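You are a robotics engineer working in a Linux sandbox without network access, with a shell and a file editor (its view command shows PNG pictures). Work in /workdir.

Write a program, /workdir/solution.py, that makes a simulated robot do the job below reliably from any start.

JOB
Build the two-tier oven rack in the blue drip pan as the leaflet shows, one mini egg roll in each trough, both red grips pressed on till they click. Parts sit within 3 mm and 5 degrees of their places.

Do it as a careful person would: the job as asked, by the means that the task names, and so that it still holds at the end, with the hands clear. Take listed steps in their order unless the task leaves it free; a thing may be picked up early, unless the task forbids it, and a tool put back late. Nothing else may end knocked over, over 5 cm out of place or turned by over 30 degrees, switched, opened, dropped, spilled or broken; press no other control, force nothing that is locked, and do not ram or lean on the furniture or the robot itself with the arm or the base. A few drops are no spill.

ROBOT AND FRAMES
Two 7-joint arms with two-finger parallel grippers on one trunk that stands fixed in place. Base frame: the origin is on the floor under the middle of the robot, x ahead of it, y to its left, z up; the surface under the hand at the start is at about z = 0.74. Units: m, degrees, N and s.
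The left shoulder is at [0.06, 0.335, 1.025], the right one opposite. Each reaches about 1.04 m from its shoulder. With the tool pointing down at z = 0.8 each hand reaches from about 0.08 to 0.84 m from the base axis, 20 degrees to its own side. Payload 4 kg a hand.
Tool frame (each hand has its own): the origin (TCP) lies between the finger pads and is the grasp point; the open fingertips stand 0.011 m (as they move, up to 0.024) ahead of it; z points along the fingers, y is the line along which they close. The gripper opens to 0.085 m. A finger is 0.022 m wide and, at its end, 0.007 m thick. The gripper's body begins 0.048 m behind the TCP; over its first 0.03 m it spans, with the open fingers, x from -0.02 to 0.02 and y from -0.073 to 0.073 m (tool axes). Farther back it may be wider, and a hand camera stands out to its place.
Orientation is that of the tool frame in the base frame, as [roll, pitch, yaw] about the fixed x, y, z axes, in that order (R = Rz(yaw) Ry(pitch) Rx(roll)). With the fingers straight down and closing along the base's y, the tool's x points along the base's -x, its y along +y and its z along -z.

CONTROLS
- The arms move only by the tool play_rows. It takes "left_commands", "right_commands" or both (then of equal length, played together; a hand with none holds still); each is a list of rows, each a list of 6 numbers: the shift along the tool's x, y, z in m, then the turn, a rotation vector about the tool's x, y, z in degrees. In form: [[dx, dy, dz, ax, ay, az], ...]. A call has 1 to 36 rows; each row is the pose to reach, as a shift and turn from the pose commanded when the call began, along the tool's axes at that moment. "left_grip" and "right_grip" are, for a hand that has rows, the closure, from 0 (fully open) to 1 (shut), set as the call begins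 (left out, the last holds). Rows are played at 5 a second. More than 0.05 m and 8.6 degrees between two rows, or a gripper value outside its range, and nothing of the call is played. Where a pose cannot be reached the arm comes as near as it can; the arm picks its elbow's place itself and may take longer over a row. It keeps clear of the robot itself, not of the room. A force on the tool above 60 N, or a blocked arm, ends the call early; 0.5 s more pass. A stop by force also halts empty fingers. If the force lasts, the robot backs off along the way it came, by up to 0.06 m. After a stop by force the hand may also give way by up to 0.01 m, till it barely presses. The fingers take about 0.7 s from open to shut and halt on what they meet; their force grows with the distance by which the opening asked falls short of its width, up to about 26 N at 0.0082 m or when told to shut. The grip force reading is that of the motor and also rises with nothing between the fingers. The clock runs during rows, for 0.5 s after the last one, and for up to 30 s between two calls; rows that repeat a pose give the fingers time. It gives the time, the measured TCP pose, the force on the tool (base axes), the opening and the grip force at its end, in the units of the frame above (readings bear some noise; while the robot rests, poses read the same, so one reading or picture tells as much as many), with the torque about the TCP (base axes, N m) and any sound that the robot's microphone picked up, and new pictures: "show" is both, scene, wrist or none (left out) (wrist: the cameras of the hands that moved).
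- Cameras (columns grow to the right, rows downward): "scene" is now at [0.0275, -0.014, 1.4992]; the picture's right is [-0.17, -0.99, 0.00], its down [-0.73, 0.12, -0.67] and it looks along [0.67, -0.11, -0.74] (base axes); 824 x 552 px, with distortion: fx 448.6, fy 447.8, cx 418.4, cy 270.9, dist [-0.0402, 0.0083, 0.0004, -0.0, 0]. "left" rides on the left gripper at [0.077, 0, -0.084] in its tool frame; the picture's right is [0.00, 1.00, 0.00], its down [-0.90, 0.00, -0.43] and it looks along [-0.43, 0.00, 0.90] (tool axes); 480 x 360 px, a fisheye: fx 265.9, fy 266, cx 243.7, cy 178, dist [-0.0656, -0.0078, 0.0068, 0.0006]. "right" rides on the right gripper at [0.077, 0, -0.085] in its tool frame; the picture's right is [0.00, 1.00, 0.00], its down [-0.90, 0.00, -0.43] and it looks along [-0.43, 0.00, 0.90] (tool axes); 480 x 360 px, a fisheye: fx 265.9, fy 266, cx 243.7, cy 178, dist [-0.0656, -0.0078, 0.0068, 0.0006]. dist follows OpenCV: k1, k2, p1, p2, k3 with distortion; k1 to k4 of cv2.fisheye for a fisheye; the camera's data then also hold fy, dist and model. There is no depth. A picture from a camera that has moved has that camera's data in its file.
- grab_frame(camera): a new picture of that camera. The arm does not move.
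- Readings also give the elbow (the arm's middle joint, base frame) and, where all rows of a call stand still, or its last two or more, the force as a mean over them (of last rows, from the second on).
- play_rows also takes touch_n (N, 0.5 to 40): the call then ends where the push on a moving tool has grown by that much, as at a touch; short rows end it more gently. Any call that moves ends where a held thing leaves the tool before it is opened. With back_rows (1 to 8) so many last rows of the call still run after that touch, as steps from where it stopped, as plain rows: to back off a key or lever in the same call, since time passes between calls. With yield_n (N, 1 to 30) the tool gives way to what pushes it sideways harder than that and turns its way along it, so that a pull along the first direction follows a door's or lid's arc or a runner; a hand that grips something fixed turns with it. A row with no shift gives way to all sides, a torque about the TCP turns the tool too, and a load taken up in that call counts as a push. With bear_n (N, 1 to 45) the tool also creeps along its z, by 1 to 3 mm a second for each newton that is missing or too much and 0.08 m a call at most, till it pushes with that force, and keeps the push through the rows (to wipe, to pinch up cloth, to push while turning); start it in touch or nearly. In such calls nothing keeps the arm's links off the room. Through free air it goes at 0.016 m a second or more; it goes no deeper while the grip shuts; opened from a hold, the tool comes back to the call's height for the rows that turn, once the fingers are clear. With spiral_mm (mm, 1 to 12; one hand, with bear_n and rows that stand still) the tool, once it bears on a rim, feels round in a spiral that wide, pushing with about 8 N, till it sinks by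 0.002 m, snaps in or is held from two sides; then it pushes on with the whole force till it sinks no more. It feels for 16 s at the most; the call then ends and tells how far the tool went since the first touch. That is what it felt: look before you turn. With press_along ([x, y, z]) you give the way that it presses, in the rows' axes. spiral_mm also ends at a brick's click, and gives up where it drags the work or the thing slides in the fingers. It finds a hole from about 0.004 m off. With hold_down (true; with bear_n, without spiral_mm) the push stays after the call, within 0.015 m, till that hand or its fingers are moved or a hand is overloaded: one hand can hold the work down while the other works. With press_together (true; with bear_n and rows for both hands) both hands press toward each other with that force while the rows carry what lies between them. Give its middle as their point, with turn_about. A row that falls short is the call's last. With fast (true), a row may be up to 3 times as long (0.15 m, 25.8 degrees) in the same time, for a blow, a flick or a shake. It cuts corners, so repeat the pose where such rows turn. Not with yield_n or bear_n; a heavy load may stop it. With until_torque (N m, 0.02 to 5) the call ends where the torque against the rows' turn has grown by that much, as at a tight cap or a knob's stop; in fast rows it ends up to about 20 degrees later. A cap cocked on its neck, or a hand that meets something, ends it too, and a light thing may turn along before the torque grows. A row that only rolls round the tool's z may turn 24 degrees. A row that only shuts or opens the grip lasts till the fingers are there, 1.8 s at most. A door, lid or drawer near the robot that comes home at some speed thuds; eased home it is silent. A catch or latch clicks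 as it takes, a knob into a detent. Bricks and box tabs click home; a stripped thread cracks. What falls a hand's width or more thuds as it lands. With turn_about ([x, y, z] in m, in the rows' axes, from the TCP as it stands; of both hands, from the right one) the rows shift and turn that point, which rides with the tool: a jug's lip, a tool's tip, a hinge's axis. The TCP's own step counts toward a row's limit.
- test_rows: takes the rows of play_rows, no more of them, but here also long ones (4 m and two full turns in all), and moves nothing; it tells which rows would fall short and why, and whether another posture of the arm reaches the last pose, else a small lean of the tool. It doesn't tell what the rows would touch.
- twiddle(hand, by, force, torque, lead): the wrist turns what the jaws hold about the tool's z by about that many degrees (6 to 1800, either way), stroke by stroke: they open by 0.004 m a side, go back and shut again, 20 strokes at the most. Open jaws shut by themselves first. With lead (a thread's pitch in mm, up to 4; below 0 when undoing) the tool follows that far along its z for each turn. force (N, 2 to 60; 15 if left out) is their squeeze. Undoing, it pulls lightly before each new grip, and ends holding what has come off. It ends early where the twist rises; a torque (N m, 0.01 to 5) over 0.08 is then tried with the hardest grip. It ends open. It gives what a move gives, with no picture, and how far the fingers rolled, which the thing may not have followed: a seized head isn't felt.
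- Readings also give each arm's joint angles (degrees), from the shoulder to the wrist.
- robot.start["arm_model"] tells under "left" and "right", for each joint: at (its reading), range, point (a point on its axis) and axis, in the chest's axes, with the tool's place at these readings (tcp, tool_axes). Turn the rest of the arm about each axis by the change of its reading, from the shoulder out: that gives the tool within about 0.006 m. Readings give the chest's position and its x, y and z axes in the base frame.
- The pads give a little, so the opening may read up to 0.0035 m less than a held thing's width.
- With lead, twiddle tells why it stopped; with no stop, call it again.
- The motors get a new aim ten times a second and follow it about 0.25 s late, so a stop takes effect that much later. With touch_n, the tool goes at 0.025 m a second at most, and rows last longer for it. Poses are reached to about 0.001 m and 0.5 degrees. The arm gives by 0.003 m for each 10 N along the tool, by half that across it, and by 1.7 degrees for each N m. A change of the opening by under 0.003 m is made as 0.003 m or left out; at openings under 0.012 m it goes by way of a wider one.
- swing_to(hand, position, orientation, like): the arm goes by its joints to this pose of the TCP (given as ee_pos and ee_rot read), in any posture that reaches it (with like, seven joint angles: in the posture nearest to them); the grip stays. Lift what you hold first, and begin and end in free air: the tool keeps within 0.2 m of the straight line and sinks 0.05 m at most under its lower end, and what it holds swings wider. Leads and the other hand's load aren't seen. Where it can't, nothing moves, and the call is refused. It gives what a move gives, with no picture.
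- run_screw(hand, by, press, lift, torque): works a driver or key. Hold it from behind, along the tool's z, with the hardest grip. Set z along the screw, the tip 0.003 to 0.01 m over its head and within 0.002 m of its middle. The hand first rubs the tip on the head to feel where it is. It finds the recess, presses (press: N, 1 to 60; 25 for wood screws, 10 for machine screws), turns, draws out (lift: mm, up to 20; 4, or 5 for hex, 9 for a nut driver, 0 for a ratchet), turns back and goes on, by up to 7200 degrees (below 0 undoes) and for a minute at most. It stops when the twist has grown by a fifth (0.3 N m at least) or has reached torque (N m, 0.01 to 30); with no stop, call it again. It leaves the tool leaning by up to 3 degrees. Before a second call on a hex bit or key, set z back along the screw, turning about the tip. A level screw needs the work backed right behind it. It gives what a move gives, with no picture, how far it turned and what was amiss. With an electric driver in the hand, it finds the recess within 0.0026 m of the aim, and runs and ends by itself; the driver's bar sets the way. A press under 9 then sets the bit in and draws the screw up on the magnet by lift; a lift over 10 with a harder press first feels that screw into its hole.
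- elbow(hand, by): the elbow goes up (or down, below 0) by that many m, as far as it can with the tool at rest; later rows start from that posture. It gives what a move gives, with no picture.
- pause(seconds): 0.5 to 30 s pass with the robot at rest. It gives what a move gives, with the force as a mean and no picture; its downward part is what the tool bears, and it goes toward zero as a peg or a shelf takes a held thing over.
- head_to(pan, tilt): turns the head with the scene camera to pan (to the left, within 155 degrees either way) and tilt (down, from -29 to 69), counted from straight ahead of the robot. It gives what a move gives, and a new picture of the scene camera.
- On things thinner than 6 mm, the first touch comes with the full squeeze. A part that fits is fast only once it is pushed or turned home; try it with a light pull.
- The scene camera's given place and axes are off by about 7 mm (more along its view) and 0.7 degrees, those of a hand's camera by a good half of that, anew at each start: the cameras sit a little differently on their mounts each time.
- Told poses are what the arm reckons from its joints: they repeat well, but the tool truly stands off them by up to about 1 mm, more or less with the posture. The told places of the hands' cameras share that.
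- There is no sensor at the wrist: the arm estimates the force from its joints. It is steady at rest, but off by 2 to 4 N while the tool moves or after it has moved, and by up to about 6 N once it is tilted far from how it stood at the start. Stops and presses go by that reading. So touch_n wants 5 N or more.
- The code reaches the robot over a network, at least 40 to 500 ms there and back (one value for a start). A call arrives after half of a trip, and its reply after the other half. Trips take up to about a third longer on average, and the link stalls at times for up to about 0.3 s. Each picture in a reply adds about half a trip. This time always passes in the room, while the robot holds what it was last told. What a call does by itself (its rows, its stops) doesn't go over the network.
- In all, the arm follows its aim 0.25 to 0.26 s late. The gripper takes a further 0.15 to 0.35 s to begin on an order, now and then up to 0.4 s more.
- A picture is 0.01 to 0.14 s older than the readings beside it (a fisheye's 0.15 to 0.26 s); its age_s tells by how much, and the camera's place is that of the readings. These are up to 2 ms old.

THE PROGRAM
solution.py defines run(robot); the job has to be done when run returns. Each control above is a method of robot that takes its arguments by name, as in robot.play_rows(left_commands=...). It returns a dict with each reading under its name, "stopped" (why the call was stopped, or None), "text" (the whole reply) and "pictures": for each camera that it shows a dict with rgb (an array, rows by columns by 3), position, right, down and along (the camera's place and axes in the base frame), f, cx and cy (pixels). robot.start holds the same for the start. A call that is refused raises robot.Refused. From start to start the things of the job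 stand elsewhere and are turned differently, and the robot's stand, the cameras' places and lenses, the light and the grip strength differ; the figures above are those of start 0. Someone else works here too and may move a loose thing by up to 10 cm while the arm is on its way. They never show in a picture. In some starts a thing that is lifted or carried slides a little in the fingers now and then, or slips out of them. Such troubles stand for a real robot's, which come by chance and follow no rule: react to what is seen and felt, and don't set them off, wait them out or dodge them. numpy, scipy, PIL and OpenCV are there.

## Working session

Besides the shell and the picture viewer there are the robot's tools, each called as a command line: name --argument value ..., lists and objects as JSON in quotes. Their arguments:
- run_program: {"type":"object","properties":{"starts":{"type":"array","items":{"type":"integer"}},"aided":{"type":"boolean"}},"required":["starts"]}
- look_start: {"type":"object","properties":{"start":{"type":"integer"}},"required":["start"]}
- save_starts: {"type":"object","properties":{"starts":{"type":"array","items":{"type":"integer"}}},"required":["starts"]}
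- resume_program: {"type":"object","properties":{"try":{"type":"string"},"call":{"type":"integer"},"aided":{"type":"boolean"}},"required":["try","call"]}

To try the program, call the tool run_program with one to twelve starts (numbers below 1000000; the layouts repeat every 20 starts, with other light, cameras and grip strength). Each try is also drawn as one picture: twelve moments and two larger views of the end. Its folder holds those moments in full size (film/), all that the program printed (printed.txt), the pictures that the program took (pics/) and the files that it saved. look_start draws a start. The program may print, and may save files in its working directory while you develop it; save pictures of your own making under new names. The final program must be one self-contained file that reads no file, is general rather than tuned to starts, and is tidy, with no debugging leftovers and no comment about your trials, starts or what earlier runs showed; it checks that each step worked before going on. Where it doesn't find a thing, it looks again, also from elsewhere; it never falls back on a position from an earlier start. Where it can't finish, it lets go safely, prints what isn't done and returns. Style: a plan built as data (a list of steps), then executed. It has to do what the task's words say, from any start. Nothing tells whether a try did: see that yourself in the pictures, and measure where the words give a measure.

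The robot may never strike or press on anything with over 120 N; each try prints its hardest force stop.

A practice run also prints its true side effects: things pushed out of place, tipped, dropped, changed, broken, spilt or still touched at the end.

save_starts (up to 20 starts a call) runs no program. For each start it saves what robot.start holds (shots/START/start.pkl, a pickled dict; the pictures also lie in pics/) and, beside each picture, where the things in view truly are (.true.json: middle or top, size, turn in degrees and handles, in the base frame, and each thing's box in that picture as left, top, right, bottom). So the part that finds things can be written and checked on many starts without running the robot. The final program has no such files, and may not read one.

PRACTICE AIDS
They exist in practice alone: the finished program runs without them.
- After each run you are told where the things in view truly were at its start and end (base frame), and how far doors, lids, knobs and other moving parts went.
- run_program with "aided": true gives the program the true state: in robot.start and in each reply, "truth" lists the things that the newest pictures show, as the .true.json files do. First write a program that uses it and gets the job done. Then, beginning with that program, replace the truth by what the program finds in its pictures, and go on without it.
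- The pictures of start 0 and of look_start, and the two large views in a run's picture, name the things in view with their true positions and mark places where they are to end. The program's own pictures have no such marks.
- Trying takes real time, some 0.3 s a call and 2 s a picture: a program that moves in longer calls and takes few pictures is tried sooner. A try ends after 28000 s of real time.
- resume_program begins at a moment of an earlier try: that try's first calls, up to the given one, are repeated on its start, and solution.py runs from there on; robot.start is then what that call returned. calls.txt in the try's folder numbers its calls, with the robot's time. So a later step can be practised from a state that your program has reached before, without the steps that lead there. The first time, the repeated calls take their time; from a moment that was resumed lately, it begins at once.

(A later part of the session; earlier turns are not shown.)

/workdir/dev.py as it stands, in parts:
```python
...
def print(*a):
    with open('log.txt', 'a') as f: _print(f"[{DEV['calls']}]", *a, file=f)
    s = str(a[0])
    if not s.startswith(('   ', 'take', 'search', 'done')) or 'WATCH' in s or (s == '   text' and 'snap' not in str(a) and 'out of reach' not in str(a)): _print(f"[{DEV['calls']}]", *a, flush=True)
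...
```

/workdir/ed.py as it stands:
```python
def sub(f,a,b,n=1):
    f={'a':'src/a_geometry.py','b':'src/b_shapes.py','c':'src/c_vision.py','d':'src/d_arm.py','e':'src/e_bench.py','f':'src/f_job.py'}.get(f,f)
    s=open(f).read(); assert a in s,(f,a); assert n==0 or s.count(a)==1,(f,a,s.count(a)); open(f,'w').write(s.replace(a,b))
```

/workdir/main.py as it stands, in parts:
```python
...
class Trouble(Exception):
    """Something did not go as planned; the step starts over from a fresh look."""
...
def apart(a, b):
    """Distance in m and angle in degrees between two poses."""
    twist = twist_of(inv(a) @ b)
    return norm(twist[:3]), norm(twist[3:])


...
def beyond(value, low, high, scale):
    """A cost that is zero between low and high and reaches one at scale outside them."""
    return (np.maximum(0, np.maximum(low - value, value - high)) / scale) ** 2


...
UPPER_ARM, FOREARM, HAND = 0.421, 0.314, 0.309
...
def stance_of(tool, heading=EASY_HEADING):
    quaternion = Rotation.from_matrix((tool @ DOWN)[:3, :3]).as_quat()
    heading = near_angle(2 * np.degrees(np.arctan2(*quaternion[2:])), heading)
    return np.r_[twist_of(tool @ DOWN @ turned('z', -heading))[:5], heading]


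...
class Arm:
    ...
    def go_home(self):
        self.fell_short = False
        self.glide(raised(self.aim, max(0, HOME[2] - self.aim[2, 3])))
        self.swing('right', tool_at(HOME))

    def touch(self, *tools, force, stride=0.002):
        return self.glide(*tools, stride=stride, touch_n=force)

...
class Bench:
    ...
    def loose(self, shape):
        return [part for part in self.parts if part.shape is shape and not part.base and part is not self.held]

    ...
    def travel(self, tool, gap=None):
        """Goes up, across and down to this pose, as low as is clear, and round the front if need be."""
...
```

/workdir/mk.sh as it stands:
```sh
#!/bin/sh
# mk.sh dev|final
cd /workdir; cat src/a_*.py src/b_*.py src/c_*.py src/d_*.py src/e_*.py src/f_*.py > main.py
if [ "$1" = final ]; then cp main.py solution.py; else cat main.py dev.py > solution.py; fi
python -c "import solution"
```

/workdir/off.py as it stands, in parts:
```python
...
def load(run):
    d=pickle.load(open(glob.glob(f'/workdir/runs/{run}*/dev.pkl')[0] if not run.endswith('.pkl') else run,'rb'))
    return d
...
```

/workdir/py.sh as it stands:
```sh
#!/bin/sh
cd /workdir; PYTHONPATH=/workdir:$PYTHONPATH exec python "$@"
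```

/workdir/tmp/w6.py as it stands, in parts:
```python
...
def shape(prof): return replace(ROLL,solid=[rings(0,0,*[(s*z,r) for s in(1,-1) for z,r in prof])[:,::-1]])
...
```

```bash
cd /workdir; cat > tmp/j1.py <<'E'
from off import *
d=load('035_start16')
for n,o,k,r in d['log'][:46]:
    if 'show' in o: print(n, np.array(r['right_joint angles']).round(), np.array(r['right_ee_pos']).round(2), np.array(r['right_elbow']).round(2))
for f in sorted(glob.glob('runs/03[05]*/dev.pkl')):
    J=np.array([r['right_joint angles'] for n,o,k,r in load(f)['log'][3:]])
    print(f[5:16],J.min(0).round(),J.max(0).round())
E
./py.sh tmp/j1.py
```

```text
5 [ 26.  43. -37.  60.  19.  76.  33.] [0.48 0.11 1.  ] [ 0.32 -0.21  1.34]
7 [ -4.  29. -43.  86.  12.  66.  51.] [ 0.48 -0.09  1.  ] [ 0.26 -0.35  1.39]
9 [-35.  21. -45.  97.   6.  66.  80.] [ 0.46 -0.29  1.  ] [ 0.18 -0.42  1.42]
11 [-44.  38. -40.  70.  14.  81.  98.] [ 0.55 -0.49  1.  ] [ 0.24 -0.51  1.36]
13 [-25.   5. -27. 112.   3.  53.  -3.] [ 0.42 -0.33  1.  ] [ 0.09 -0.35  1.44]
15 [ 26.  32. -32.  78.  26.  70. -61.] [0.47 0.02 1.  ] [ 0.26 -0.24  1.38]
17 [-82.  39. -72.  99.  30.  77. 122.] [ 0.36 -0.54  0.96] [ 0.09 -0.59  1.36]
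19 [-72.  31. -58. 127.  54.  41.  95.] [ 0.35 -0.52  0.86] [ 0.12 -0.53  1.39]
21 [-113.   44.  -61.  128.   17.   28.   75.] [ 0.3  -0.55  0.84] [-0.06 -0.6   1.33]
23 [-40.  35. -38. 101.  33.  72.  18.] [ 0.39 -0.5   0.9 ] [ 0.24 -0.49  1.37]
25 [-52.  29. -22. 112.   8.  50. -33.] [ 0.35 -0.52  0.86] [ 0.18 -0.49  1.39]
27 [-48.   5. -24. 120.  10.  47. -41.] [ 0.34 -0.5   0.96] [ 0.08 -0.36  1.44]
29 [-33.  42. -56. 101.  31.  54.  57.] [ 0.5  -0.26  0.88] [ 0.29 -0.49  1.34]
31 [ 13.  36. -55.  82.  25.  68.  22.] [0.4  0.06 1.  ] [ 0.3  -0.28  1.37]
33 [-28.  24. -68. 102.  16.  63.  46.] [ 0.4  -0.14  1.  ] [ 0.2  -0.42  1.41]
35 [-72.  24. -81. 109.  15.  67.  77.] [ 0.38 -0.34  1.  ] [ 0.1  -0.49  1.41]
37 [-68.  43. -67.  80.  29.  83.  93.] [ 0.47 -0.54  1.  ] [ 0.16 -0.59  1.34]
39 [-86. -13. -58. 122. -18.  58.  36.] [ 0.34 -0.38  1.  ] [ 0.04 -0.23  1.43]
41 [-85. -41. -92.  96. -41.  75.  -2.] [ 0.39 -0.03  1.  ] [ 0.03 -0.05  1.34]
43 [-176.  -37. -112.  114.  -42.   63.  176.] [ 0.35 -0.53  0.88] [ 0.32 -0.3   1.36]
030_start1/ [-79.   3. -55.  47. -33.  20. -85.] [ 55.  74.  19. 126.  49.  85. 135.]
030_start10 [ -91.    3. -105.   40.  -12.   28. -158.] [ 48.  94.   9. 120.  96. 106. 176.]
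030_start11 [ -69.    4.  -70.   36.  -26.    7. -107.] [ 64.  90.  12. 128.  67. 104. 118.]
030_start12 [-81.   4. -69.  29.  -3.  18. -90.] [ 50.  90.  -5. 122.  68. 109. 141.]
030_start13 [ -94.    6.  -90.   36.   -5.   38. -174.] [ 48.  91. -28. 126.  76. 106. 114.]
030_start3/ [-113.    5. -103.   55.    5.   12. -160.] [ 37.  87.   5. 134.  78. 104. 122.]
030_start7/ [-81.   4. -56.  38. -33.  21. -89.] [ 54.  83.   9. 127.  65. 100. 128.]
030_start9/ [109. -50.  86.  72.  39.  80.  -2.] [176. -38.  92. 105.  49.  94.  42.]
035_start15 [-101.    3.  -98.   44.   -0.   17. -135.] [ 61.  86.  11. 127.  96.  94. 116.]
035_start16 [-176.  -41. -116.    2.  -73.   20. -109.] [ 87.  74.  88. 128.  54. 117. 176.]
035_start17 [-106.   -7. -124.   45.   -9.   32. -147.] [ 42.  85. -19. 128.  95. 117. 119.]
```

```bash
cd /workdir; cat > tmp/e5.py <<'E'
from ed import sub
sub('f', """            if builder.arm.fell_short:
                with suppress(Trouble):
                    builder.arm.go_home()
""", "")
sub('e', """        start, end = self.arm.stance, stance_of(tool)
""", """        if self.arm.cramped:
            self.arm.go_home()
        start, end = self.arm.stance, stance_of(tool)
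""")
sub('d', """    def play(self, rows""", """    @property
    def cramped(self):
        \"\"\"Whether the arm has drifted into a posture in which its joints run out.\"\"\"
        joints = self.reading['right_joint angles']
        return self.fell_short or abs(joints[0]) > 150 or joints[1] < -10 or joints[5] < 0

    def play(self, rows""")
sub('d', """    span = norm(arm)
""", """    span, overhead = norm(arm), norm(arm - UPPER_ARM * Z)
""")
sub('d', """    return (beyond(span, 0.33, 0.68, 0.03) + beyond(bend, 25, 100, 10) + beyond(roll, 0, 55, 20)
            + beyond(turn, -120, 130, 35) + 100""", """    return (beyond(span, 0.33, 0.68, 0.03) + beyond(overhead, 0.35, np.inf, 0.04) + beyond(bend, 25, 100, 10)
            + beyond(roll, 0, 55, 20) + beyond(turn, -120, 130, 35)
            + 100""")
sub('f', """        return not self.arm.touch(tool, force=force, stride=stride) or apart(self.arm.tool, tool)[0] < 0.003
""", """        self.arm.touch(tool, force=force, stride=stride)
        return apart(self.arm.tool, tool)[0] < 0.003
""")
sub('e', """        self.travel(min(map(option, product(range(-300, 1, 15), range(-30, 51, 10))), key=itemgetter(0))[1])
""", """        cost, tool = min(map(option, product(range(-300, 1, 15), range(-30, 51, 10))), key=itemgetter(0))
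        if cost < 100:
            self.travel(tool)
""")
sub('e', """                self.mirages.append(part.place)
                raise Trouble(f'what seemed to be the {shape.name} is not')
""", """                self.mirages.append(part.place)
        if not self.loose(shape):
            raise Trouble(f'found no {shape.name}')
""")
E
./py.sh tmp/e5.py && ./mk.sh dev
```

```text
(no output)
```

run_program --starts '[5,9,14,15,16,17,18,19,6,8]' --aided true

```text
start 5: the program ran to its end; ended at 772 s after 372 calls; force stops 0; side effects: none; picture: runs/036_start5/film.png
truly, at the start (base frame, m): blue drip pan middle [0.653, -0.139, 0.749], turned -86.0 degrees; black lower rack middle [0.446, -0.402, 0.763], turned -95.0 degrees; silver upper rack middle [0.626, -0.39, 0.762], turned -93.0 degrees; rack leg middle [0.522, -0.019, 0.783], turned -119.0 degrees; rack leg middle [0.502, -0.054, 0.783], turned -119.0 degrees; rack leg middle [0.483, -0.089, 0.783], turned -119.0 degrees; rack leg middle [0.463, -0.124, 0.783], turned -119.0 degrees; mini egg roll middle [0.504, 0.233, 0.757], turned 8.0 degrees; mini egg roll middle [0.511, 0.182, 0.757], turned 8.0 degrees; mini egg roll middle [0.518, 0.13, 0.757], turned 8.0 degrees; mini egg roll middle [0.525, 0.079, 0.757], turned 8.0 degrees; mini egg roll middle [0.623, 0.249, 0.757], turned 8.0 degrees; mini egg roll middle [0.63, 0.198, 0.757], turned 8.0 degrees; mini egg roll middle [0.637, 0.146, 0.757], turned 8.0 degrees; mini egg roll middle [0.644, 0.095, 0.757], turned 8.0 degrees; red grip middle [0.365, -0.006, 0.748], turned -172.0 degrees
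truly, at the end (base frame, m): blue drip pan middle [0.653, -0.139, 0.749], turned -86.0 degrees; black lower rack middle [0.653, -0.139, 0.767], turned -86.0 degrees; silver upper rack middle [0.653, -0.14, 0.838], turned -86.0 degrees; rack leg middle [0.603, -0.243, 0.793], turned -56.0 degrees; rack leg middle [0.718, -0.235, 0.793], turned -55.0 degrees; rack leg middle [0.704, -0.036, 0.793], turned -166.0 degrees; rack leg middle [0.589, -0.044, 0.793], turned -56.0 degrees; mini egg roll middle [0.649, -0.075, 0.841], turned 4.0 degrees; mini egg roll middle [0.658, -0.206, 0.841], turned 4.0 degrees; mini egg roll middle [0.652, -0.119, 0.841], turned 4.0 degrees; mini egg roll middle [0.655, -0.162, 0.841], turned 4.0 degrees; mini egg roll middle [0.649, -0.074, 0.769], turned 4.0 degrees; mini egg roll middle [0.653, -0.118, 0.769], turned 4.0 degrees; mini egg roll middle [0.655, -0.162, 0.769], turned 4.0 degrees; mini egg roll middle [0.659, -0.205, 0.769], turned 4.0 degrees; red grip middle [0.647, -0.04, 0.858], turned -86.0 degrees
[56] lower rack into the pan: the lower rack sits 1.6 mm off its place, or askew
[132] leg into the socket at 100, 58 mm: the leg has moved
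[256] red grip on to the tab at 100 mm: the red grip has moved
[260] red grip on to the tab at 100 mm: the red grip is not where it was
[371] VERDICT ok lower rack 0.0/0.0/0 egg roll 1.8/2.0/0 leg 1.1/1.1/0 upper rack 1.0/1.0/0 red grip 1.0/1.2/0
[371] cpu 76 views 114

start 9: the program ran to its end; ended at 875 s after 349 calls; force stops 0; side effects: none; picture: runs/036_start9/film.png
truly, at the start (base frame, m): blue drip pan middle [0.622, -0.18, 0.749], turned -88.0 degrees; black lower rack middle [0.5, -0.506, 0.763], turned -84.0 degrees; silver upper rack middle [0.667, -0.509, 0.762], turned -89.0 degrees; rack leg middle [0.495, -0.141, 0.783], turned -95.0 degrees; rack leg middle [0.491, -0.181, 0.783], turned -95.0 degrees; rack leg middle [0.487, -0.221, 0.783], turned -95.0 degrees; rack leg middle [0.483, -0.26, 0.783], turned -95.0 degrees; mini egg roll middle [0.481, 0.175, 0.757], turned 9.0 degrees; mini egg roll middle [0.489, 0.123, 0.757], turned 9.0 degrees; mini egg roll middle [0.497, 0.072, 0.757], turned 9.0 degrees; mini egg roll middle [0.505, 0.021, 0.757], turned 9.0 degrees; mini egg roll middle [0.6, 0.193, 0.757], turned 9.0 degrees; mini egg roll middle [0.608, 0.142, 0.757], turned 9.0 degrees; mini egg roll middle [0.616, 0.09, 0.757], turned 9.0 degrees; mini egg roll middle [0.624, 0.039, 0.757], turned 9.0 degrees; red grip middle [0.412, -0.154, 0.748], turned -34.0 degrees
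truly, at the end (base frame, m): blue drip pan middle [0.622, -0.18, 0.749], turned -88.0 degrees; black lower rack middle [0.624, -0.182, 0.767], turned -87.0 degrees; silver upper rack middle [0.624, -0.182, 0.838], turned -87.0 degrees; rack leg middle [0.687, -0.279, 0.793], turned 57.0 degrees; rack leg middle [0.677, -0.079, 0.793], turned -93.0 degrees; rack leg middle [0.561, -0.085, 0.793], turned -94.0 degrees; rack leg middle [0.571, -0.285, 0.793], turned -34.0 degrees; mini egg roll middle [0.62, -0.117, 0.841], turned 3.0 degrees; mini egg roll middle [0.626, -0.249, 0.841], turned 3.0 degrees; mini egg roll middle [0.622, -0.161, 0.841], turned 3.0 degrees; mini egg roll middle [0.624, -0.205, 0.841], turned 3.0 degrees; mini egg roll middle [0.62, -0.116, 0.769], turned 3.0 degrees; mini egg roll middle [0.624, -0.16, 0.769], turned 3.0 degrees; mini egg roll middle [0.624, -0.204, 0.769], turned 3.0 degrees; mini egg roll middle [0.626, -0.248, 0.769], turned 3.0 degrees; red grip middle [0.629, -0.282, 0.858], turned 93.0 degrees
[186]    WATCH silver upper rack [0.694, -0.439, 0.762] -88.0 0
[186] upper rack on to the legs: the upper rack has moved
[190] upper rack on to the legs: the upper rack is not where it was
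[282] SLID red grip (0.3 -0.3 6.8|89.5 t0) in tool [ 0.33  0.33 -6.8 ]
[348] VERDICT CHECK lower rack 2.8/2.8/1 egg roll 1.8/3.5/1 leg 0.3/4.6/0 upper rack 0.0/2.8/1 red grip 0.3/4.1/1
[348] cpu 66 views 105

start 14: the program ran to its end; ended at 867 s after 382 calls; force stops 0; side effects: none; picture: runs/036_start14/film.png
truly, at the start (base frame, m): blue drip pan middle [0.588, -0.141, 0.749], turned -90.0 degrees; black lower rack middle [0.408, -0.418, 0.763], turned 94.0 degrees; silver upper rack middle [0.598, -0.424, 0.762], turned -85.0 degrees; rack leg middle [0.449, -0.145, 0.783], turned -100.0 degrees; rack leg middle [0.442, -0.184, 0.783], turned -100.0 degrees; rack leg middle [0.436, -0.223, 0.783], turned -100.0 degrees; rack leg middle [0.429, -0.263, 0.783], turned -100.0 degrees; mini egg roll middle [0.468, 0.252, 0.757], turned -1.0 degrees; mini egg roll middle [0.466, 0.2, 0.757], turned -1.0 degrees; mini egg roll middle [0.465, 0.148, 0.757], turned -1.0 degrees; mini egg roll middle [0.464, 0.096, 0.757], turned -1.0 degrees; mini egg roll middle [0.588, 0.249, 0.757], turned -1.0 degrees; mini egg roll middle [0.586, 0.197, 0.757], turned -1.0 degrees; mini egg roll middle [0.585, 0.145, 0.757], turned -1.0 degrees; mini egg roll middle [0.584, 0.093, 0.757], turned -1.0 degrees; red grip middle [0.349, -0.065, 0.748], turned 83.0 degrees
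truly, at the end (base frame, m): blue drip pan middle [0.588, -0.141, 0.749], turned -90.0 degrees; black lower rack middle [0.589, -0.141, 0.767], turned 89.0 degrees; silver upper rack middle [0.589, -0.142, 0.838], turned -91.0 degrees; rack leg middle [0.646, -0.242, 0.793], turned -40.0 degrees; rack leg middle [0.648, -0.042, 0.793], turned -40.0 degrees; rack leg middle [0.532, -0.041, 0.793], turned -101.0 degrees; rack leg middle [0.53, -0.241, 0.793], turned -101.0 degrees; mini egg roll middle [0.59, -0.163, 0.769], turned -1.0 degrees; mini egg roll middle [0.589, -0.209, 0.841], turned -1.0 degrees; mini egg roll middle [0.588, -0.121, 0.841], turned -1.0 degrees; mini egg roll middle [0.589, -0.165, 0.841], turned -1.0 degrees; mini egg roll middle [0.59, -0.075, 0.769], turned -1.0 degrees; mini egg roll middle [0.589, -0.119, 0.769], turned -1.0 degrees; mini egg roll middle [0.589, -0.207, 0.769], turned -1.0 degrees; mini egg roll middle [0.589, -0.077, 0.841], turned -1.0 degrees; red grip middle [0.59, -0.042, 0.858], turned -90.0 degrees
[74]    WATCH mini egg roll [0.629, 0.247, 0.76] 45.0 4
[76] egg roll into the lower trough at -22 mm: the egg roll is not where it was
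[101] SLID egg roll (3.0 0.4 0.5|-0.2 t7) in tool [ 3.02 -0.32  0.63]
[106] egg roll into the lower trough at -22 mm: the egg roll sits 3.3 mm off its place, or askew
[381] VERDICT ok lower rack 1.0/1.0/1 egg roll 1.7/2.2/1 leg 1.3/2.2/0 upper rack 1.0/1.4/1 red grip 0.7/2.2/1
[381] cpu 81 views 113

start 15: the program ran to its end; ended at 741 s after 368 calls; force stops 0; side effects: none; picture: runs/036_start15/film.png
truly, at the start (base frame, m): blue drip pan middle [0.557, -0.148, 0.749], turned -91.0 degrees; black lower rack middle [0.413, -0.496, 0.763], turned 105.0 degrees; silver upper rack middle [0.595, -0.435, 0.762], turned -90.0 degrees; rack leg middle [0.416, -0.183, 0.783], turned -83.0 degrees; rack leg middle [0.421, -0.223, 0.783], turned -83.0 degrees; rack leg middle [0.426, -0.263, 0.783], turned -83.0 degrees; rack leg middle [0.431, -0.302, 0.783], turned -83.0 degrees; mini egg roll middle [0.441, 0.195, 0.757], turned 13.0 degrees; mini egg roll middle [0.452, 0.144, 0.757], turned 13.0 degrees; mini egg roll middle [0.464, 0.093, 0.757], turned 13.0 degrees; mini egg roll middle [0.476, 0.042, 0.757], turned 13.0 degrees; mini egg roll middle [0.558, 0.221, 0.757], turned 13.0 degrees; mini egg roll middle [0.569, 0.171, 0.757], turned 13.0 degrees; mini egg roll middle [0.581, 0.12, 0.757], turned 13.0 degrees; mini egg roll middle [0.593, 0.069, 0.757], turned 13.0 degrees; red grip middle [0.356, -0.089, 0.748], turned -12.0 degrees
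truly, at the end (base frame, m): blue drip pan middle [0.557, -0.148, 0.749], turned -91.0 degrees; black lower rack middle [0.557, -0.148, 0.767], turned 89.0 degrees; silver upper rack middle [0.557, -0.149, 0.838], turned -91.0 degrees; rack leg middle [0.613, -0.25, 0.793], turned -84.0 degrees; rack leg middle [0.618, -0.05, 0.793], turned -24.0 degrees; rack leg middle [0.502, -0.047, 0.793], turned -24.0 degrees; rack leg middle [0.497, -0.247, 0.793], turned -84.0 degrees; mini egg roll middle [0.558, -0.084, 0.841], turned -1.0 degrees; mini egg roll middle [0.555, -0.215, 0.841], turned -1.0 degrees; mini egg roll middle [0.557, -0.128, 0.841], turned -1.0 degrees; mini egg roll middle [0.557, -0.172, 0.841], turned -1.0 degrees; mini egg roll middle [0.559, -0.082, 0.769], turned -1.0 degrees; mini egg roll middle [0.557, -0.126, 0.769], turned -1.0 degrees; mini egg roll middle [0.555, -0.17, 0.769], turned -1.0 degrees; mini egg roll middle [0.555, -0.214, 0.769], turned -1.0 degrees; red grip middle [0.56, -0.049, 0.858], turned 89.0 degrees
[56] lower rack into the pan: the lower rack sits 2.0 mm off its place, or askew
[70] lower rack into the pan: the lower rack sits 1.6 mm off its place, or askew
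[367] VERDICT ok lower rack 0.0/0.0/0 egg roll 1.6/2.0/0 leg 1.6/1.6/0 upper rack 1.0/1.0/0 red grip 1.3/1.6/0
[367] cpu 56 views 105

start 16: the program ran to its end; ended at 918 s after 412 calls; force stops 0; side effects: none; picture: runs/036_start16/film.png
truly, at the start (base frame, m): blue drip pan middle [0.501, -0.231, 0.749], turned -94.0 degrees; black lower rack middle [0.353, -0.519, 0.763], turned -88.0 degrees; silver upper rack middle [0.594, -0.537, 0.762], turned -2.0 degrees; rack leg middle [0.38, -0.15, 0.783], turned -90.0 degrees; rack leg middle [0.38, -0.19, 0.783], turned -90.0 degrees; rack leg middle [0.38, -0.23, 0.783], turned -90.0 degrees; rack leg middle [0.38, -0.27, 0.783], turned -90.0 degrees; mini egg roll middle [0.384, 0.163, 0.757], turned -12.0 degrees; mini egg roll middle [0.373, 0.113, 0.757], turned -12.0 degrees; mini egg roll middle [0.361, 0.062, 0.757], turned -12.0 degrees; mini egg roll middle [0.35, 0.011, 0.757], turned -12.0 degrees; mini egg roll middle [0.501, 0.138, 0.757], turned -12.0 degrees; mini egg roll middle [0.49, 0.087, 0.757], turned -12.0 degrees; mini egg roll middle [0.478, 0.036, 0.757], turned -12.0 degrees; mini egg roll middle [0.467, -0.015, 0.757], turned -12.0 degrees; red grip middle [0.307, -0.252, 0.748], turned 4.0 degrees
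truly, at the end (base frame, m): blue drip pan middle [0.501, -0.231, 0.749], turned -94.0 degrees; black lower rack middle [0.503, -0.231, 0.767], turned -94.0 degrees; silver upper rack middle [0.503, -0.231, 0.838], turned -94.0 degrees; rack leg middle [0.554, -0.335, 0.793], turned -35.0 degrees; rack leg middle [0.568, -0.135, 0.793], turned -94.0 degrees; rack leg middle [0.452, -0.127, 0.793], turned -92.0 degrees; rack leg middle [0.438, -0.326, 0.793], turned -94.0 degrees; mini egg roll middle [0.501, -0.254, 0.769], turned 176.0 degrees; mini egg roll middle [0.508, -0.166, 0.841], turned 176.0 degrees; mini egg roll middle [0.505, -0.21, 0.841], turned 176.0 degrees; mini egg roll middle [0.503, -0.254, 0.841], turned 176.0 degrees; mini egg roll middle [0.507, -0.166, 0.769], turned 176.0 degrees; mini egg roll middle [0.505, -0.21, 0.769], turned 176.0 degrees; mini egg roll middle [0.499, -0.297, 0.769], turned 176.0 degrees; mini egg roll middle [0.498, -0.297, 0.841], turned 176.0 degrees; red grip middle [0.496, -0.331, 0.858], turned -94.0 degrees
[55] lower rack into the pan: the lower rack sits 3.1 mm off its place, or askew
[62]    text ['stopped in row 5 (right hand): the held thing left the tool; the commanded pose is now the measured one']
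[62] lower rack into the pan: stopped in row 5 (right hand): the held thing left the tool; the commanded pose is now the measured one
[63] SLID lower rack (-0.6 -0.3 24.0|-0.3 t0) in tool [ -0.48  -0.57 -24.  ]
[199] SLID leg (-0.7 -0.0 4.1|0.0 t1) in tool [-0.27  0.59 -4.1 ]
[235]    text ['heard: thud', 'stopped in row 5 (right hand): the held thing left the tool; the commanded pose is now the measured one']
[235] upper rack on to the legs: stopped in row 5 (right hand): the held thing left the tool; the commanded pose is now the measured one
[236] SLID upper rack (11.6 -0.6 179.9|0.6 t0) in tool [ -11.28   -0.15 -179.92]
[411] VERDICT CHECK lower rack 2.0/2.0/0 egg roll 1.9/3.7/0 leg 0.7/2.2/0 upper rack 0.0/2.0/0 red grip 0.2/2.0/0
[411] cpu 88 views 123

start 17: the program ran to its end; ended at 738 s after 336 calls; force stops 0; side effects: none; picture: runs/036_start17/film.png
truly, at the start (base frame, m): blue drip pan middle [0.518, -0.182, 0.749], turned -77.0 degrees; black lower rack middle [0.349, -0.464, 0.763], turned 96.0 degrees; silver upper rack middle [0.641, -0.488, 0.762], turned 167.0 degrees; rack leg middle [0.374, -0.106, 0.783], turned -86.0 degrees; rack leg middle [0.376, -0.146, 0.783], turned -86.0 degrees; rack leg middle [0.379, -0.186, 0.783], turned -86.0 degrees; rack leg middle [0.381, -0.226, 0.783], turned -86.0 degrees; mini egg roll middle [0.433, 0.178, 0.757], turned -5.0 degrees; mini egg roll middle [0.429, 0.126, 0.757], turned -5.0 degrees; mini egg roll middle [0.424, 0.074, 0.757], turned -5.0 degrees; mini egg roll middle [0.419, 0.022, 0.757], turned -5.0 degrees; mini egg roll middle [0.553, 0.167, 0.757], turned -5.0 degrees; mini egg roll middle [0.548, 0.115, 0.757], turned -5.0 degrees; mini egg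 roll middle [0.543, 0.063, 0.757], turned -5.0 degrees; mini egg roll middle [0.539, 0.012, 0.757], turned -5.0 degrees; red grip middle [0.287, 0.097, 0.748], turned -147.0 degrees
truly, at the end (base frame, m): blue drip pan middle [0.518, -0.182, 0.749], turned -77.0 degrees; black lower rack middle [0.518, -0.182, 0.767], turned 103.0 degrees; silver upper rack middle [0.519, -0.182, 0.838], turned 103.0 degrees; rack leg middle [0.597, -0.267, 0.793], turned -74.0 degrees; rack leg middle [0.553, -0.071, 0.793], turned -13.0 degrees; rack leg middle [0.44, -0.097, 0.793], turned -14.0 degrees; rack leg middle [0.484, -0.292, 0.793], turned -14.0 degrees; mini egg roll middle [0.524, -0.203, 0.769], turned -167.0 degrees; mini egg roll middle [0.533, -0.246, 0.841], turned -167.0 degrees; mini egg roll middle [0.513, -0.16, 0.841], turned -167.0 degrees; mini egg roll middle [0.522, -0.203, 0.841], turned -167.0 degrees; mini egg roll middle [0.505, -0.117, 0.769], turned -167.0 degrees; mini egg roll middle [0.514, -0.16, 0.769], turned -167.0 degrees; mini egg roll middle [0.533, -0.246, 0.769], turned -167.0 degrees; mini egg roll middle [0.505, -0.117, 0.841], turned -167.0 degrees; red grip middle [0.497, -0.085, 0.858], turned 103.0 degrees
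[335] VERDICT ok lower rack 0.0/0.0/0 egg roll 2.0/2.0/0 leg 1.2/1.2/0 upper rack 1.0/1.0/0 red grip 0.7/1.6/0
[335] cpu 54 views 96

start 18: the program ran to its end; ended at 853 s after 363 calls; force stops 0; side effects: none; picture: runs/036_start18/film.png
truly, at the start (base frame, m): blue drip pan middle [0.547, -0.271, 0.749], turned 100.0 degrees; black lower rack middle [0.394, -0.53, 0.763], turned 21.0 degrees; silver upper rack middle [0.669, -0.52, 0.762], turned -1.0 degrees; rack leg middle [0.388, -0.176, 0.783], turned -83.0 degrees; rack leg middle [0.393, -0.216, 0.783], turned -83.0 degrees; rack leg middle [0.398, -0.255, 0.783], turned -83.0 degrees; rack leg middle [0.403, -0.295, 0.783], turned -83.0 degrees; mini egg roll middle [0.381, 0.18, 0.757], turned -12.0 degrees; mini egg roll middle [0.37, 0.129, 0.757], turned -12.0 degrees; mini egg roll middle [0.359, 0.078, 0.757], turned -12.0 degrees; mini egg roll middle [0.348, 0.028, 0.757], turned -12.0 degrees; mini egg roll middle [0.498, 0.155, 0.757], turned -12.0 degrees; mini egg roll middle [0.487, 0.104, 0.757], turned -12.0 degrees; mini egg roll middle [0.476, 0.053, 0.757], turned -12.0 degrees; mini egg roll middle [0.465, 0.002, 0.757], turned -12.0 degrees; red grip middle [0.33, -0.092, 0.748], turned -146.0 degrees
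truly, at the end (base frame, m): blue drip pan middle [0.547, -0.271, 0.749], turned 100.0 degrees; black lower rack middle [0.547, -0.271, 0.767], turned 100.0 degrees; silver upper rack middle [0.547, -0.272, 0.838], turned -80.0 degrees; rack leg middle [0.621, -0.36, 0.793], turned -73.0 degrees; rack leg middle [0.587, -0.163, 0.793], turned -73.0 degrees; rack leg middle [0.473, -0.183, 0.793], turned -13.0 degrees; rack leg middle [0.506, -0.38, 0.793], turned -73.0 degrees; mini egg roll middle [0.549, -0.292, 0.769], turned -170.0 degrees; mini egg roll middle [0.537, -0.207, 0.841], turned -170.0 degrees; mini egg roll middle [0.543, -0.251, 0.841], turned -170.0 degrees; mini egg roll middle [0.55, -0.294, 0.841], turned -170.0 degrees; mini egg roll middle [0.535, -0.206, 0.769], turned -170.0 degrees; mini egg roll middle [0.542, -0.249, 0.769], turned -170.0 degrees; mini egg roll middle [0.558, -0.336, 0.769], turned -170.0 degrees; mini egg roll middle [0.556, -0.337, 0.841], turned -170.0 degrees; red grip middle [0.53, -0.173, 0.858], turned 100.0 degrees
[57] lower rack into the pan: the lower rack sits 1.7 mm off its place, or askew
[204] upper rack on to the legs: the upper rack sits 5.4 mm off its place, or askew
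[362] VERDICT ok lower rack 0.0/0.0/0 egg roll 2.5/2.7/0 leg 1.3/1.3/0 upper rack 1.0/1.0/0 red grip 0.6/0.6/0
[362] cpu 58 views 103

start 19: the program ran to its end; ended at 424 s after 192 calls; force stops 0; side effects: none; picture: runs/036_start19/film.png
truly, at the start (base frame, m): blue drip pan middle [0.652, -0.171, 0.749], turned -85.0 degrees; black lower rack middle [0.619, -0.448, 0.763], turned -100.0 degrees; silver upper rack middle [0.843, -0.492, 0.762], turned 1.0 degrees; rack leg middle [0.528, -0.08, 0.783], turned -90.0 degrees; rack leg middle [0.528, -0.119, 0.783], turned -90.0 degrees; rack leg middle [0.528, -0.159, 0.783], turned -90.0 degrees; rack leg middle [0.527, -0.199, 0.783], turned -90.0 degrees; mini egg roll middle [0.523, 0.187, 0.757], turned -6.0 degrees; mini egg roll middle [0.517, 0.135, 0.757], turned -6.0 degrees; mini egg roll middle [0.511, 0.083, 0.757], turned -6.0 degrees; mini egg roll middle [0.505, 0.032, 0.757], turned -6.0 degrees; mini egg roll middle [0.642, 0.173, 0.757], turned -6.0 degrees; mini egg roll middle [0.636, 0.122, 0.757], turned -6.0 degrees; mini egg roll middle [0.63, 0.07, 0.757], turned -6.0 degrees; mini egg roll middle [0.625, 0.018, 0.757], turned -6.0 degrees; red grip middle [0.525, -0.278, 0.748], turned -143.0 degrees
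truly, at the end (base frame, m): blue drip pan middle [0.652, -0.171, 0.749], turned -85.0 degrees; black lower rack middle [0.653, -0.168, 0.767], turned -84.0 degrees; silver upper rack middle [0.843, -0.492, 0.762], turned 1.0 degrees; rack leg middle [0.72, -0.262, 0.793], turned -25.0 degrees; rack leg middle [0.7, -0.063, 0.793], turned -44.0 degrees; rack leg middle [0.585, -0.075, 0.793], turned -25.0 degrees; rack leg middle [0.605, -0.274, 0.793], turned -25.0 degrees; mini egg roll middle [0.659, -0.234, 0.769], turned -174.0 degrees; mini egg roll middle [0.517, 0.135, 0.757], turned -6.0 degrees; mini egg roll middle [0.511, 0.083, 0.757], turned -6.0 degrees; mini egg roll middle [0.505, 0.032, 0.757], turned -6.0 degrees; mini egg roll middle [0.646, -0.103, 0.769], turned -174.0 degrees; mini egg roll middle [0.65, -0.147, 0.769], turned -174.0 degrees; mini egg roll middle [0.655, -0.191, 0.769], turned -174.0 degrees; mini egg roll middle [0.625, 0.018, 0.757], turned -6.0 degrees; red grip middle [0.525, -0.278, 0.748], turned -143.0 degrees
[69] SLID egg roll (-0.1 1.9 2.8|-0.3 t11) in tool [-0.24 -1.31 -3.09]
[190] upper rack on to the legs: the upper rack cannot be reached
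[190] upper rack on to the legs: the upper rack cannot be reached
[190] upper rack on to the legs: the upper rack cannot be reached
[190] upper rack on to the legs: the upper rack cannot be reached
[190] upper rack on to the legs: the upper rack cannot be reached
[190] upper rack on to the legs: the upper rack cannot be reached
[191] not done: upper rack on to the legs; red grip on to the tab at -100 mm; red grip on to the tab at 100 mm; egg roll into the upper trough at -66 mm; egg roll into the upper trough at 66 mm; egg roll into the upper trough at -22 mm; egg roll into the upper trough at 22 mm; check the upper tier
[191] VERDICT CHECK lower rack 3.2/3.2/1 egg roll 358.4/72.1/85 leg 1.3/3.9/0 upper rack 383.2/381.2/86
[191] cpu 46 views 58

start 6: the program ran to its end; ended at 821 s after 360 calls; force stops 0; side effects: none; picture: runs/036_start6/film.png
truly, at the start (base frame, m): blue drip pan middle [0.687, -0.332, 0.749], turned 87.0 degrees; black lower rack middle [0.516, -0.549, 0.763], turned -85.0 degrees; silver upper rack middle [0.8, -0.602, 0.762], turned 16.0 degrees; rack leg middle [0.477, -0.197, 0.783], turned -78.0 degrees; rack leg middle [0.486, -0.237, 0.783], turned -78.0 degrees; rack leg middle [0.494, -0.276, 0.783], turned -78.0 degrees; rack leg middle [0.503, -0.315, 0.783], turned -78.0 degrees; mini egg roll middle [0.593, 0.094, 0.757], turned -22.0 degrees; mini egg roll middle [0.574, 0.046, 0.757], turned -22.0 degrees; mini egg roll middle [0.555, -0.002, 0.757], turned -22.0 degrees; mini egg roll middle [0.536, -0.051, 0.757], turned -22.0 degrees; mini egg roll middle [0.705, 0.05, 0.757], turned -22.0 degrees; mini egg roll middle [0.685, 0.002, 0.757], turned -22.0 degrees; mini egg roll middle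 [0.666, -0.047, 0.757], turned -22.0 degrees; mini egg roll middle [0.647, -0.095, 0.757], turned -22.0 degrees; red grip middle [0.537, -0.391, 0.748], turned -47.0 degrees
truly, at the end (base frame, m): blue drip pan middle [0.687, -0.332, 0.749], turned 87.0 degrees; black lower rack middle [0.688, -0.332, 0.767], turned -93.0 degrees; silver upper rack middle [0.688, -0.333, 0.838], turned 88.0 degrees; rack leg middle [0.75, -0.235, 0.793], turned -20.0 degrees; rack leg middle [0.625, -0.43, 0.793], turned -80.0 degrees; rack leg middle [0.634, -0.23, 0.793], turned -21.0 degrees; rack leg middle [0.741, -0.435, 0.793], turned -20.0 degrees; mini egg roll middle [0.687, -0.355, 0.769], turned 177.0 degrees; mini egg roll middle [0.692, -0.267, 0.841], turned 178.0 degrees; mini egg roll middle [0.689, -0.31, 0.841], turned 178.0 degrees; mini egg roll middle [0.687, -0.354, 0.841], turned 178.0 degrees; mini egg roll middle [0.691, -0.267, 0.769], turned 177.0 degrees; mini egg roll middle [0.688, -0.311, 0.769], turned 177.0 degrees; mini egg roll middle [0.685, -0.399, 0.769], turned 177.0 degrees; mini egg roll middle [0.685, -0.398, 0.841], turned 178.0 degrees; red grip middle [0.692, -0.233, 0.858], turned 87.0 degrees
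[359] VERDICT CHECK lower rack 1.0/1.0/0 egg roll 1.7/1.8/1 leg 115.8/114.8/0 upper rack 1.0/1.4/1 red grip 0.5/2.5/0
[359] cpu 63 views 100

start 8: the program ran to its end; ended at 1149 s after 426 calls; force stops 0; side effects: none; picture: runs/036_start8/film.png
truly, at the start (base frame, m): blue drip pan middle [0.645, -0.128, 0.749], turned -85.0 degrees; black lower rack middle [0.447, -0.421, 0.763], turned -83.0 degrees; silver upper rack middle [0.642, -0.406, 0.762], turned -81.0 degrees; rack leg middle [0.476, -0.012, 0.783], turned -88.0 degrees; rack leg middle [0.477, -0.052, 0.783], turned -88.0 degrees; rack leg middle [0.479, -0.092, 0.783], turned -88.0 degrees; rack leg middle [0.48, -0.132, 0.783], turned -88.0 degrees; mini egg roll middle [0.466, 0.241, 0.757], turned 15.0 degrees; mini egg roll middle [0.479, 0.191, 0.757], turned 15.0 degrees; mini egg roll middle [0.493, 0.141, 0.757], turned 15.0 degrees; mini egg roll middle [0.507, 0.091, 0.757], turned 15.0 degrees; mini egg roll middle [0.582, 0.273, 0.757], turned 15.0 degrees; mini egg roll middle [0.595, 0.222, 0.757], turned 15.0 degrees; mini egg roll middle [0.609, 0.172, 0.757], turned 15.0 degrees; mini egg roll middle [0.622, 0.122, 0.757], turned 15.0 degrees; red grip middle [0.4, -0.026, 0.748], turned -61.0 degrees
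truly, at the end (base frame, m): blue drip pan middle [0.645, -0.128, 0.749], turned -85.0 degrees; black lower rack middle [0.648, -0.13, 0.767], turned -85.0 degrees; silver upper rack middle [0.649, -0.131, 0.838], turned -85.0 degrees; rack leg middle [0.716, -0.224, 0.793], turned -23.0 degrees; rack leg middle [0.697, -0.025, 0.793], turned -13.0 degrees; rack leg middle [0.581, -0.036, 0.793], turned -25.0 degrees; rack leg middle [0.6, -0.235, 0.793], turned -24.0 degrees; mini egg roll middle [0.642, -0.066, 0.841], turned 5.0 degrees; mini egg roll middle [0.654, -0.197, 0.841], turned 5.0 degrees; mini egg roll middle [0.646, -0.109, 0.841], turned 5.0 degrees; mini egg roll middle [0.649, -0.153, 0.841], turned 5.0 degrees; mini egg roll middle [0.643, -0.065, 0.769], turned 5.0 degrees; mini egg roll middle [0.647, -0.109, 0.769], turned 5.0 degrees; mini egg roll middle [0.651, -0.152, 0.769], turned 5.0 degrees; mini egg roll middle [0.655, -0.196, 0.769], turned 5.0 degrees; red grip middle [0.658, -0.23, 0.858], turned -85.0 degrees
[208]    text ['stopped in row 25 (right hand): the held thing left the tool; the commanded pose is now the measured one']
[208] red grip on to the tab at -100 mm: stopped in row 25 (right hand): the held thing left the tool; the commanded pose is now the measured one
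[250]    text ['stopped in row 15 (right hand): the held thing left the tool; the commanded pose is now the measured one']
[250] red grip on to the tab at -100 mm: stopped in row 15 (right hand): the held thing left the tool; the commanded pose is now the measured one
[425] VERDICT CHECK lower rack 3.6/3.6/0 egg roll 1.9/4.9/0 leg 1.6/4.7/0 upper rack 1.4/5.0/0 red grip 0.7/4.9/0
[425] cpu 100 views 128
```

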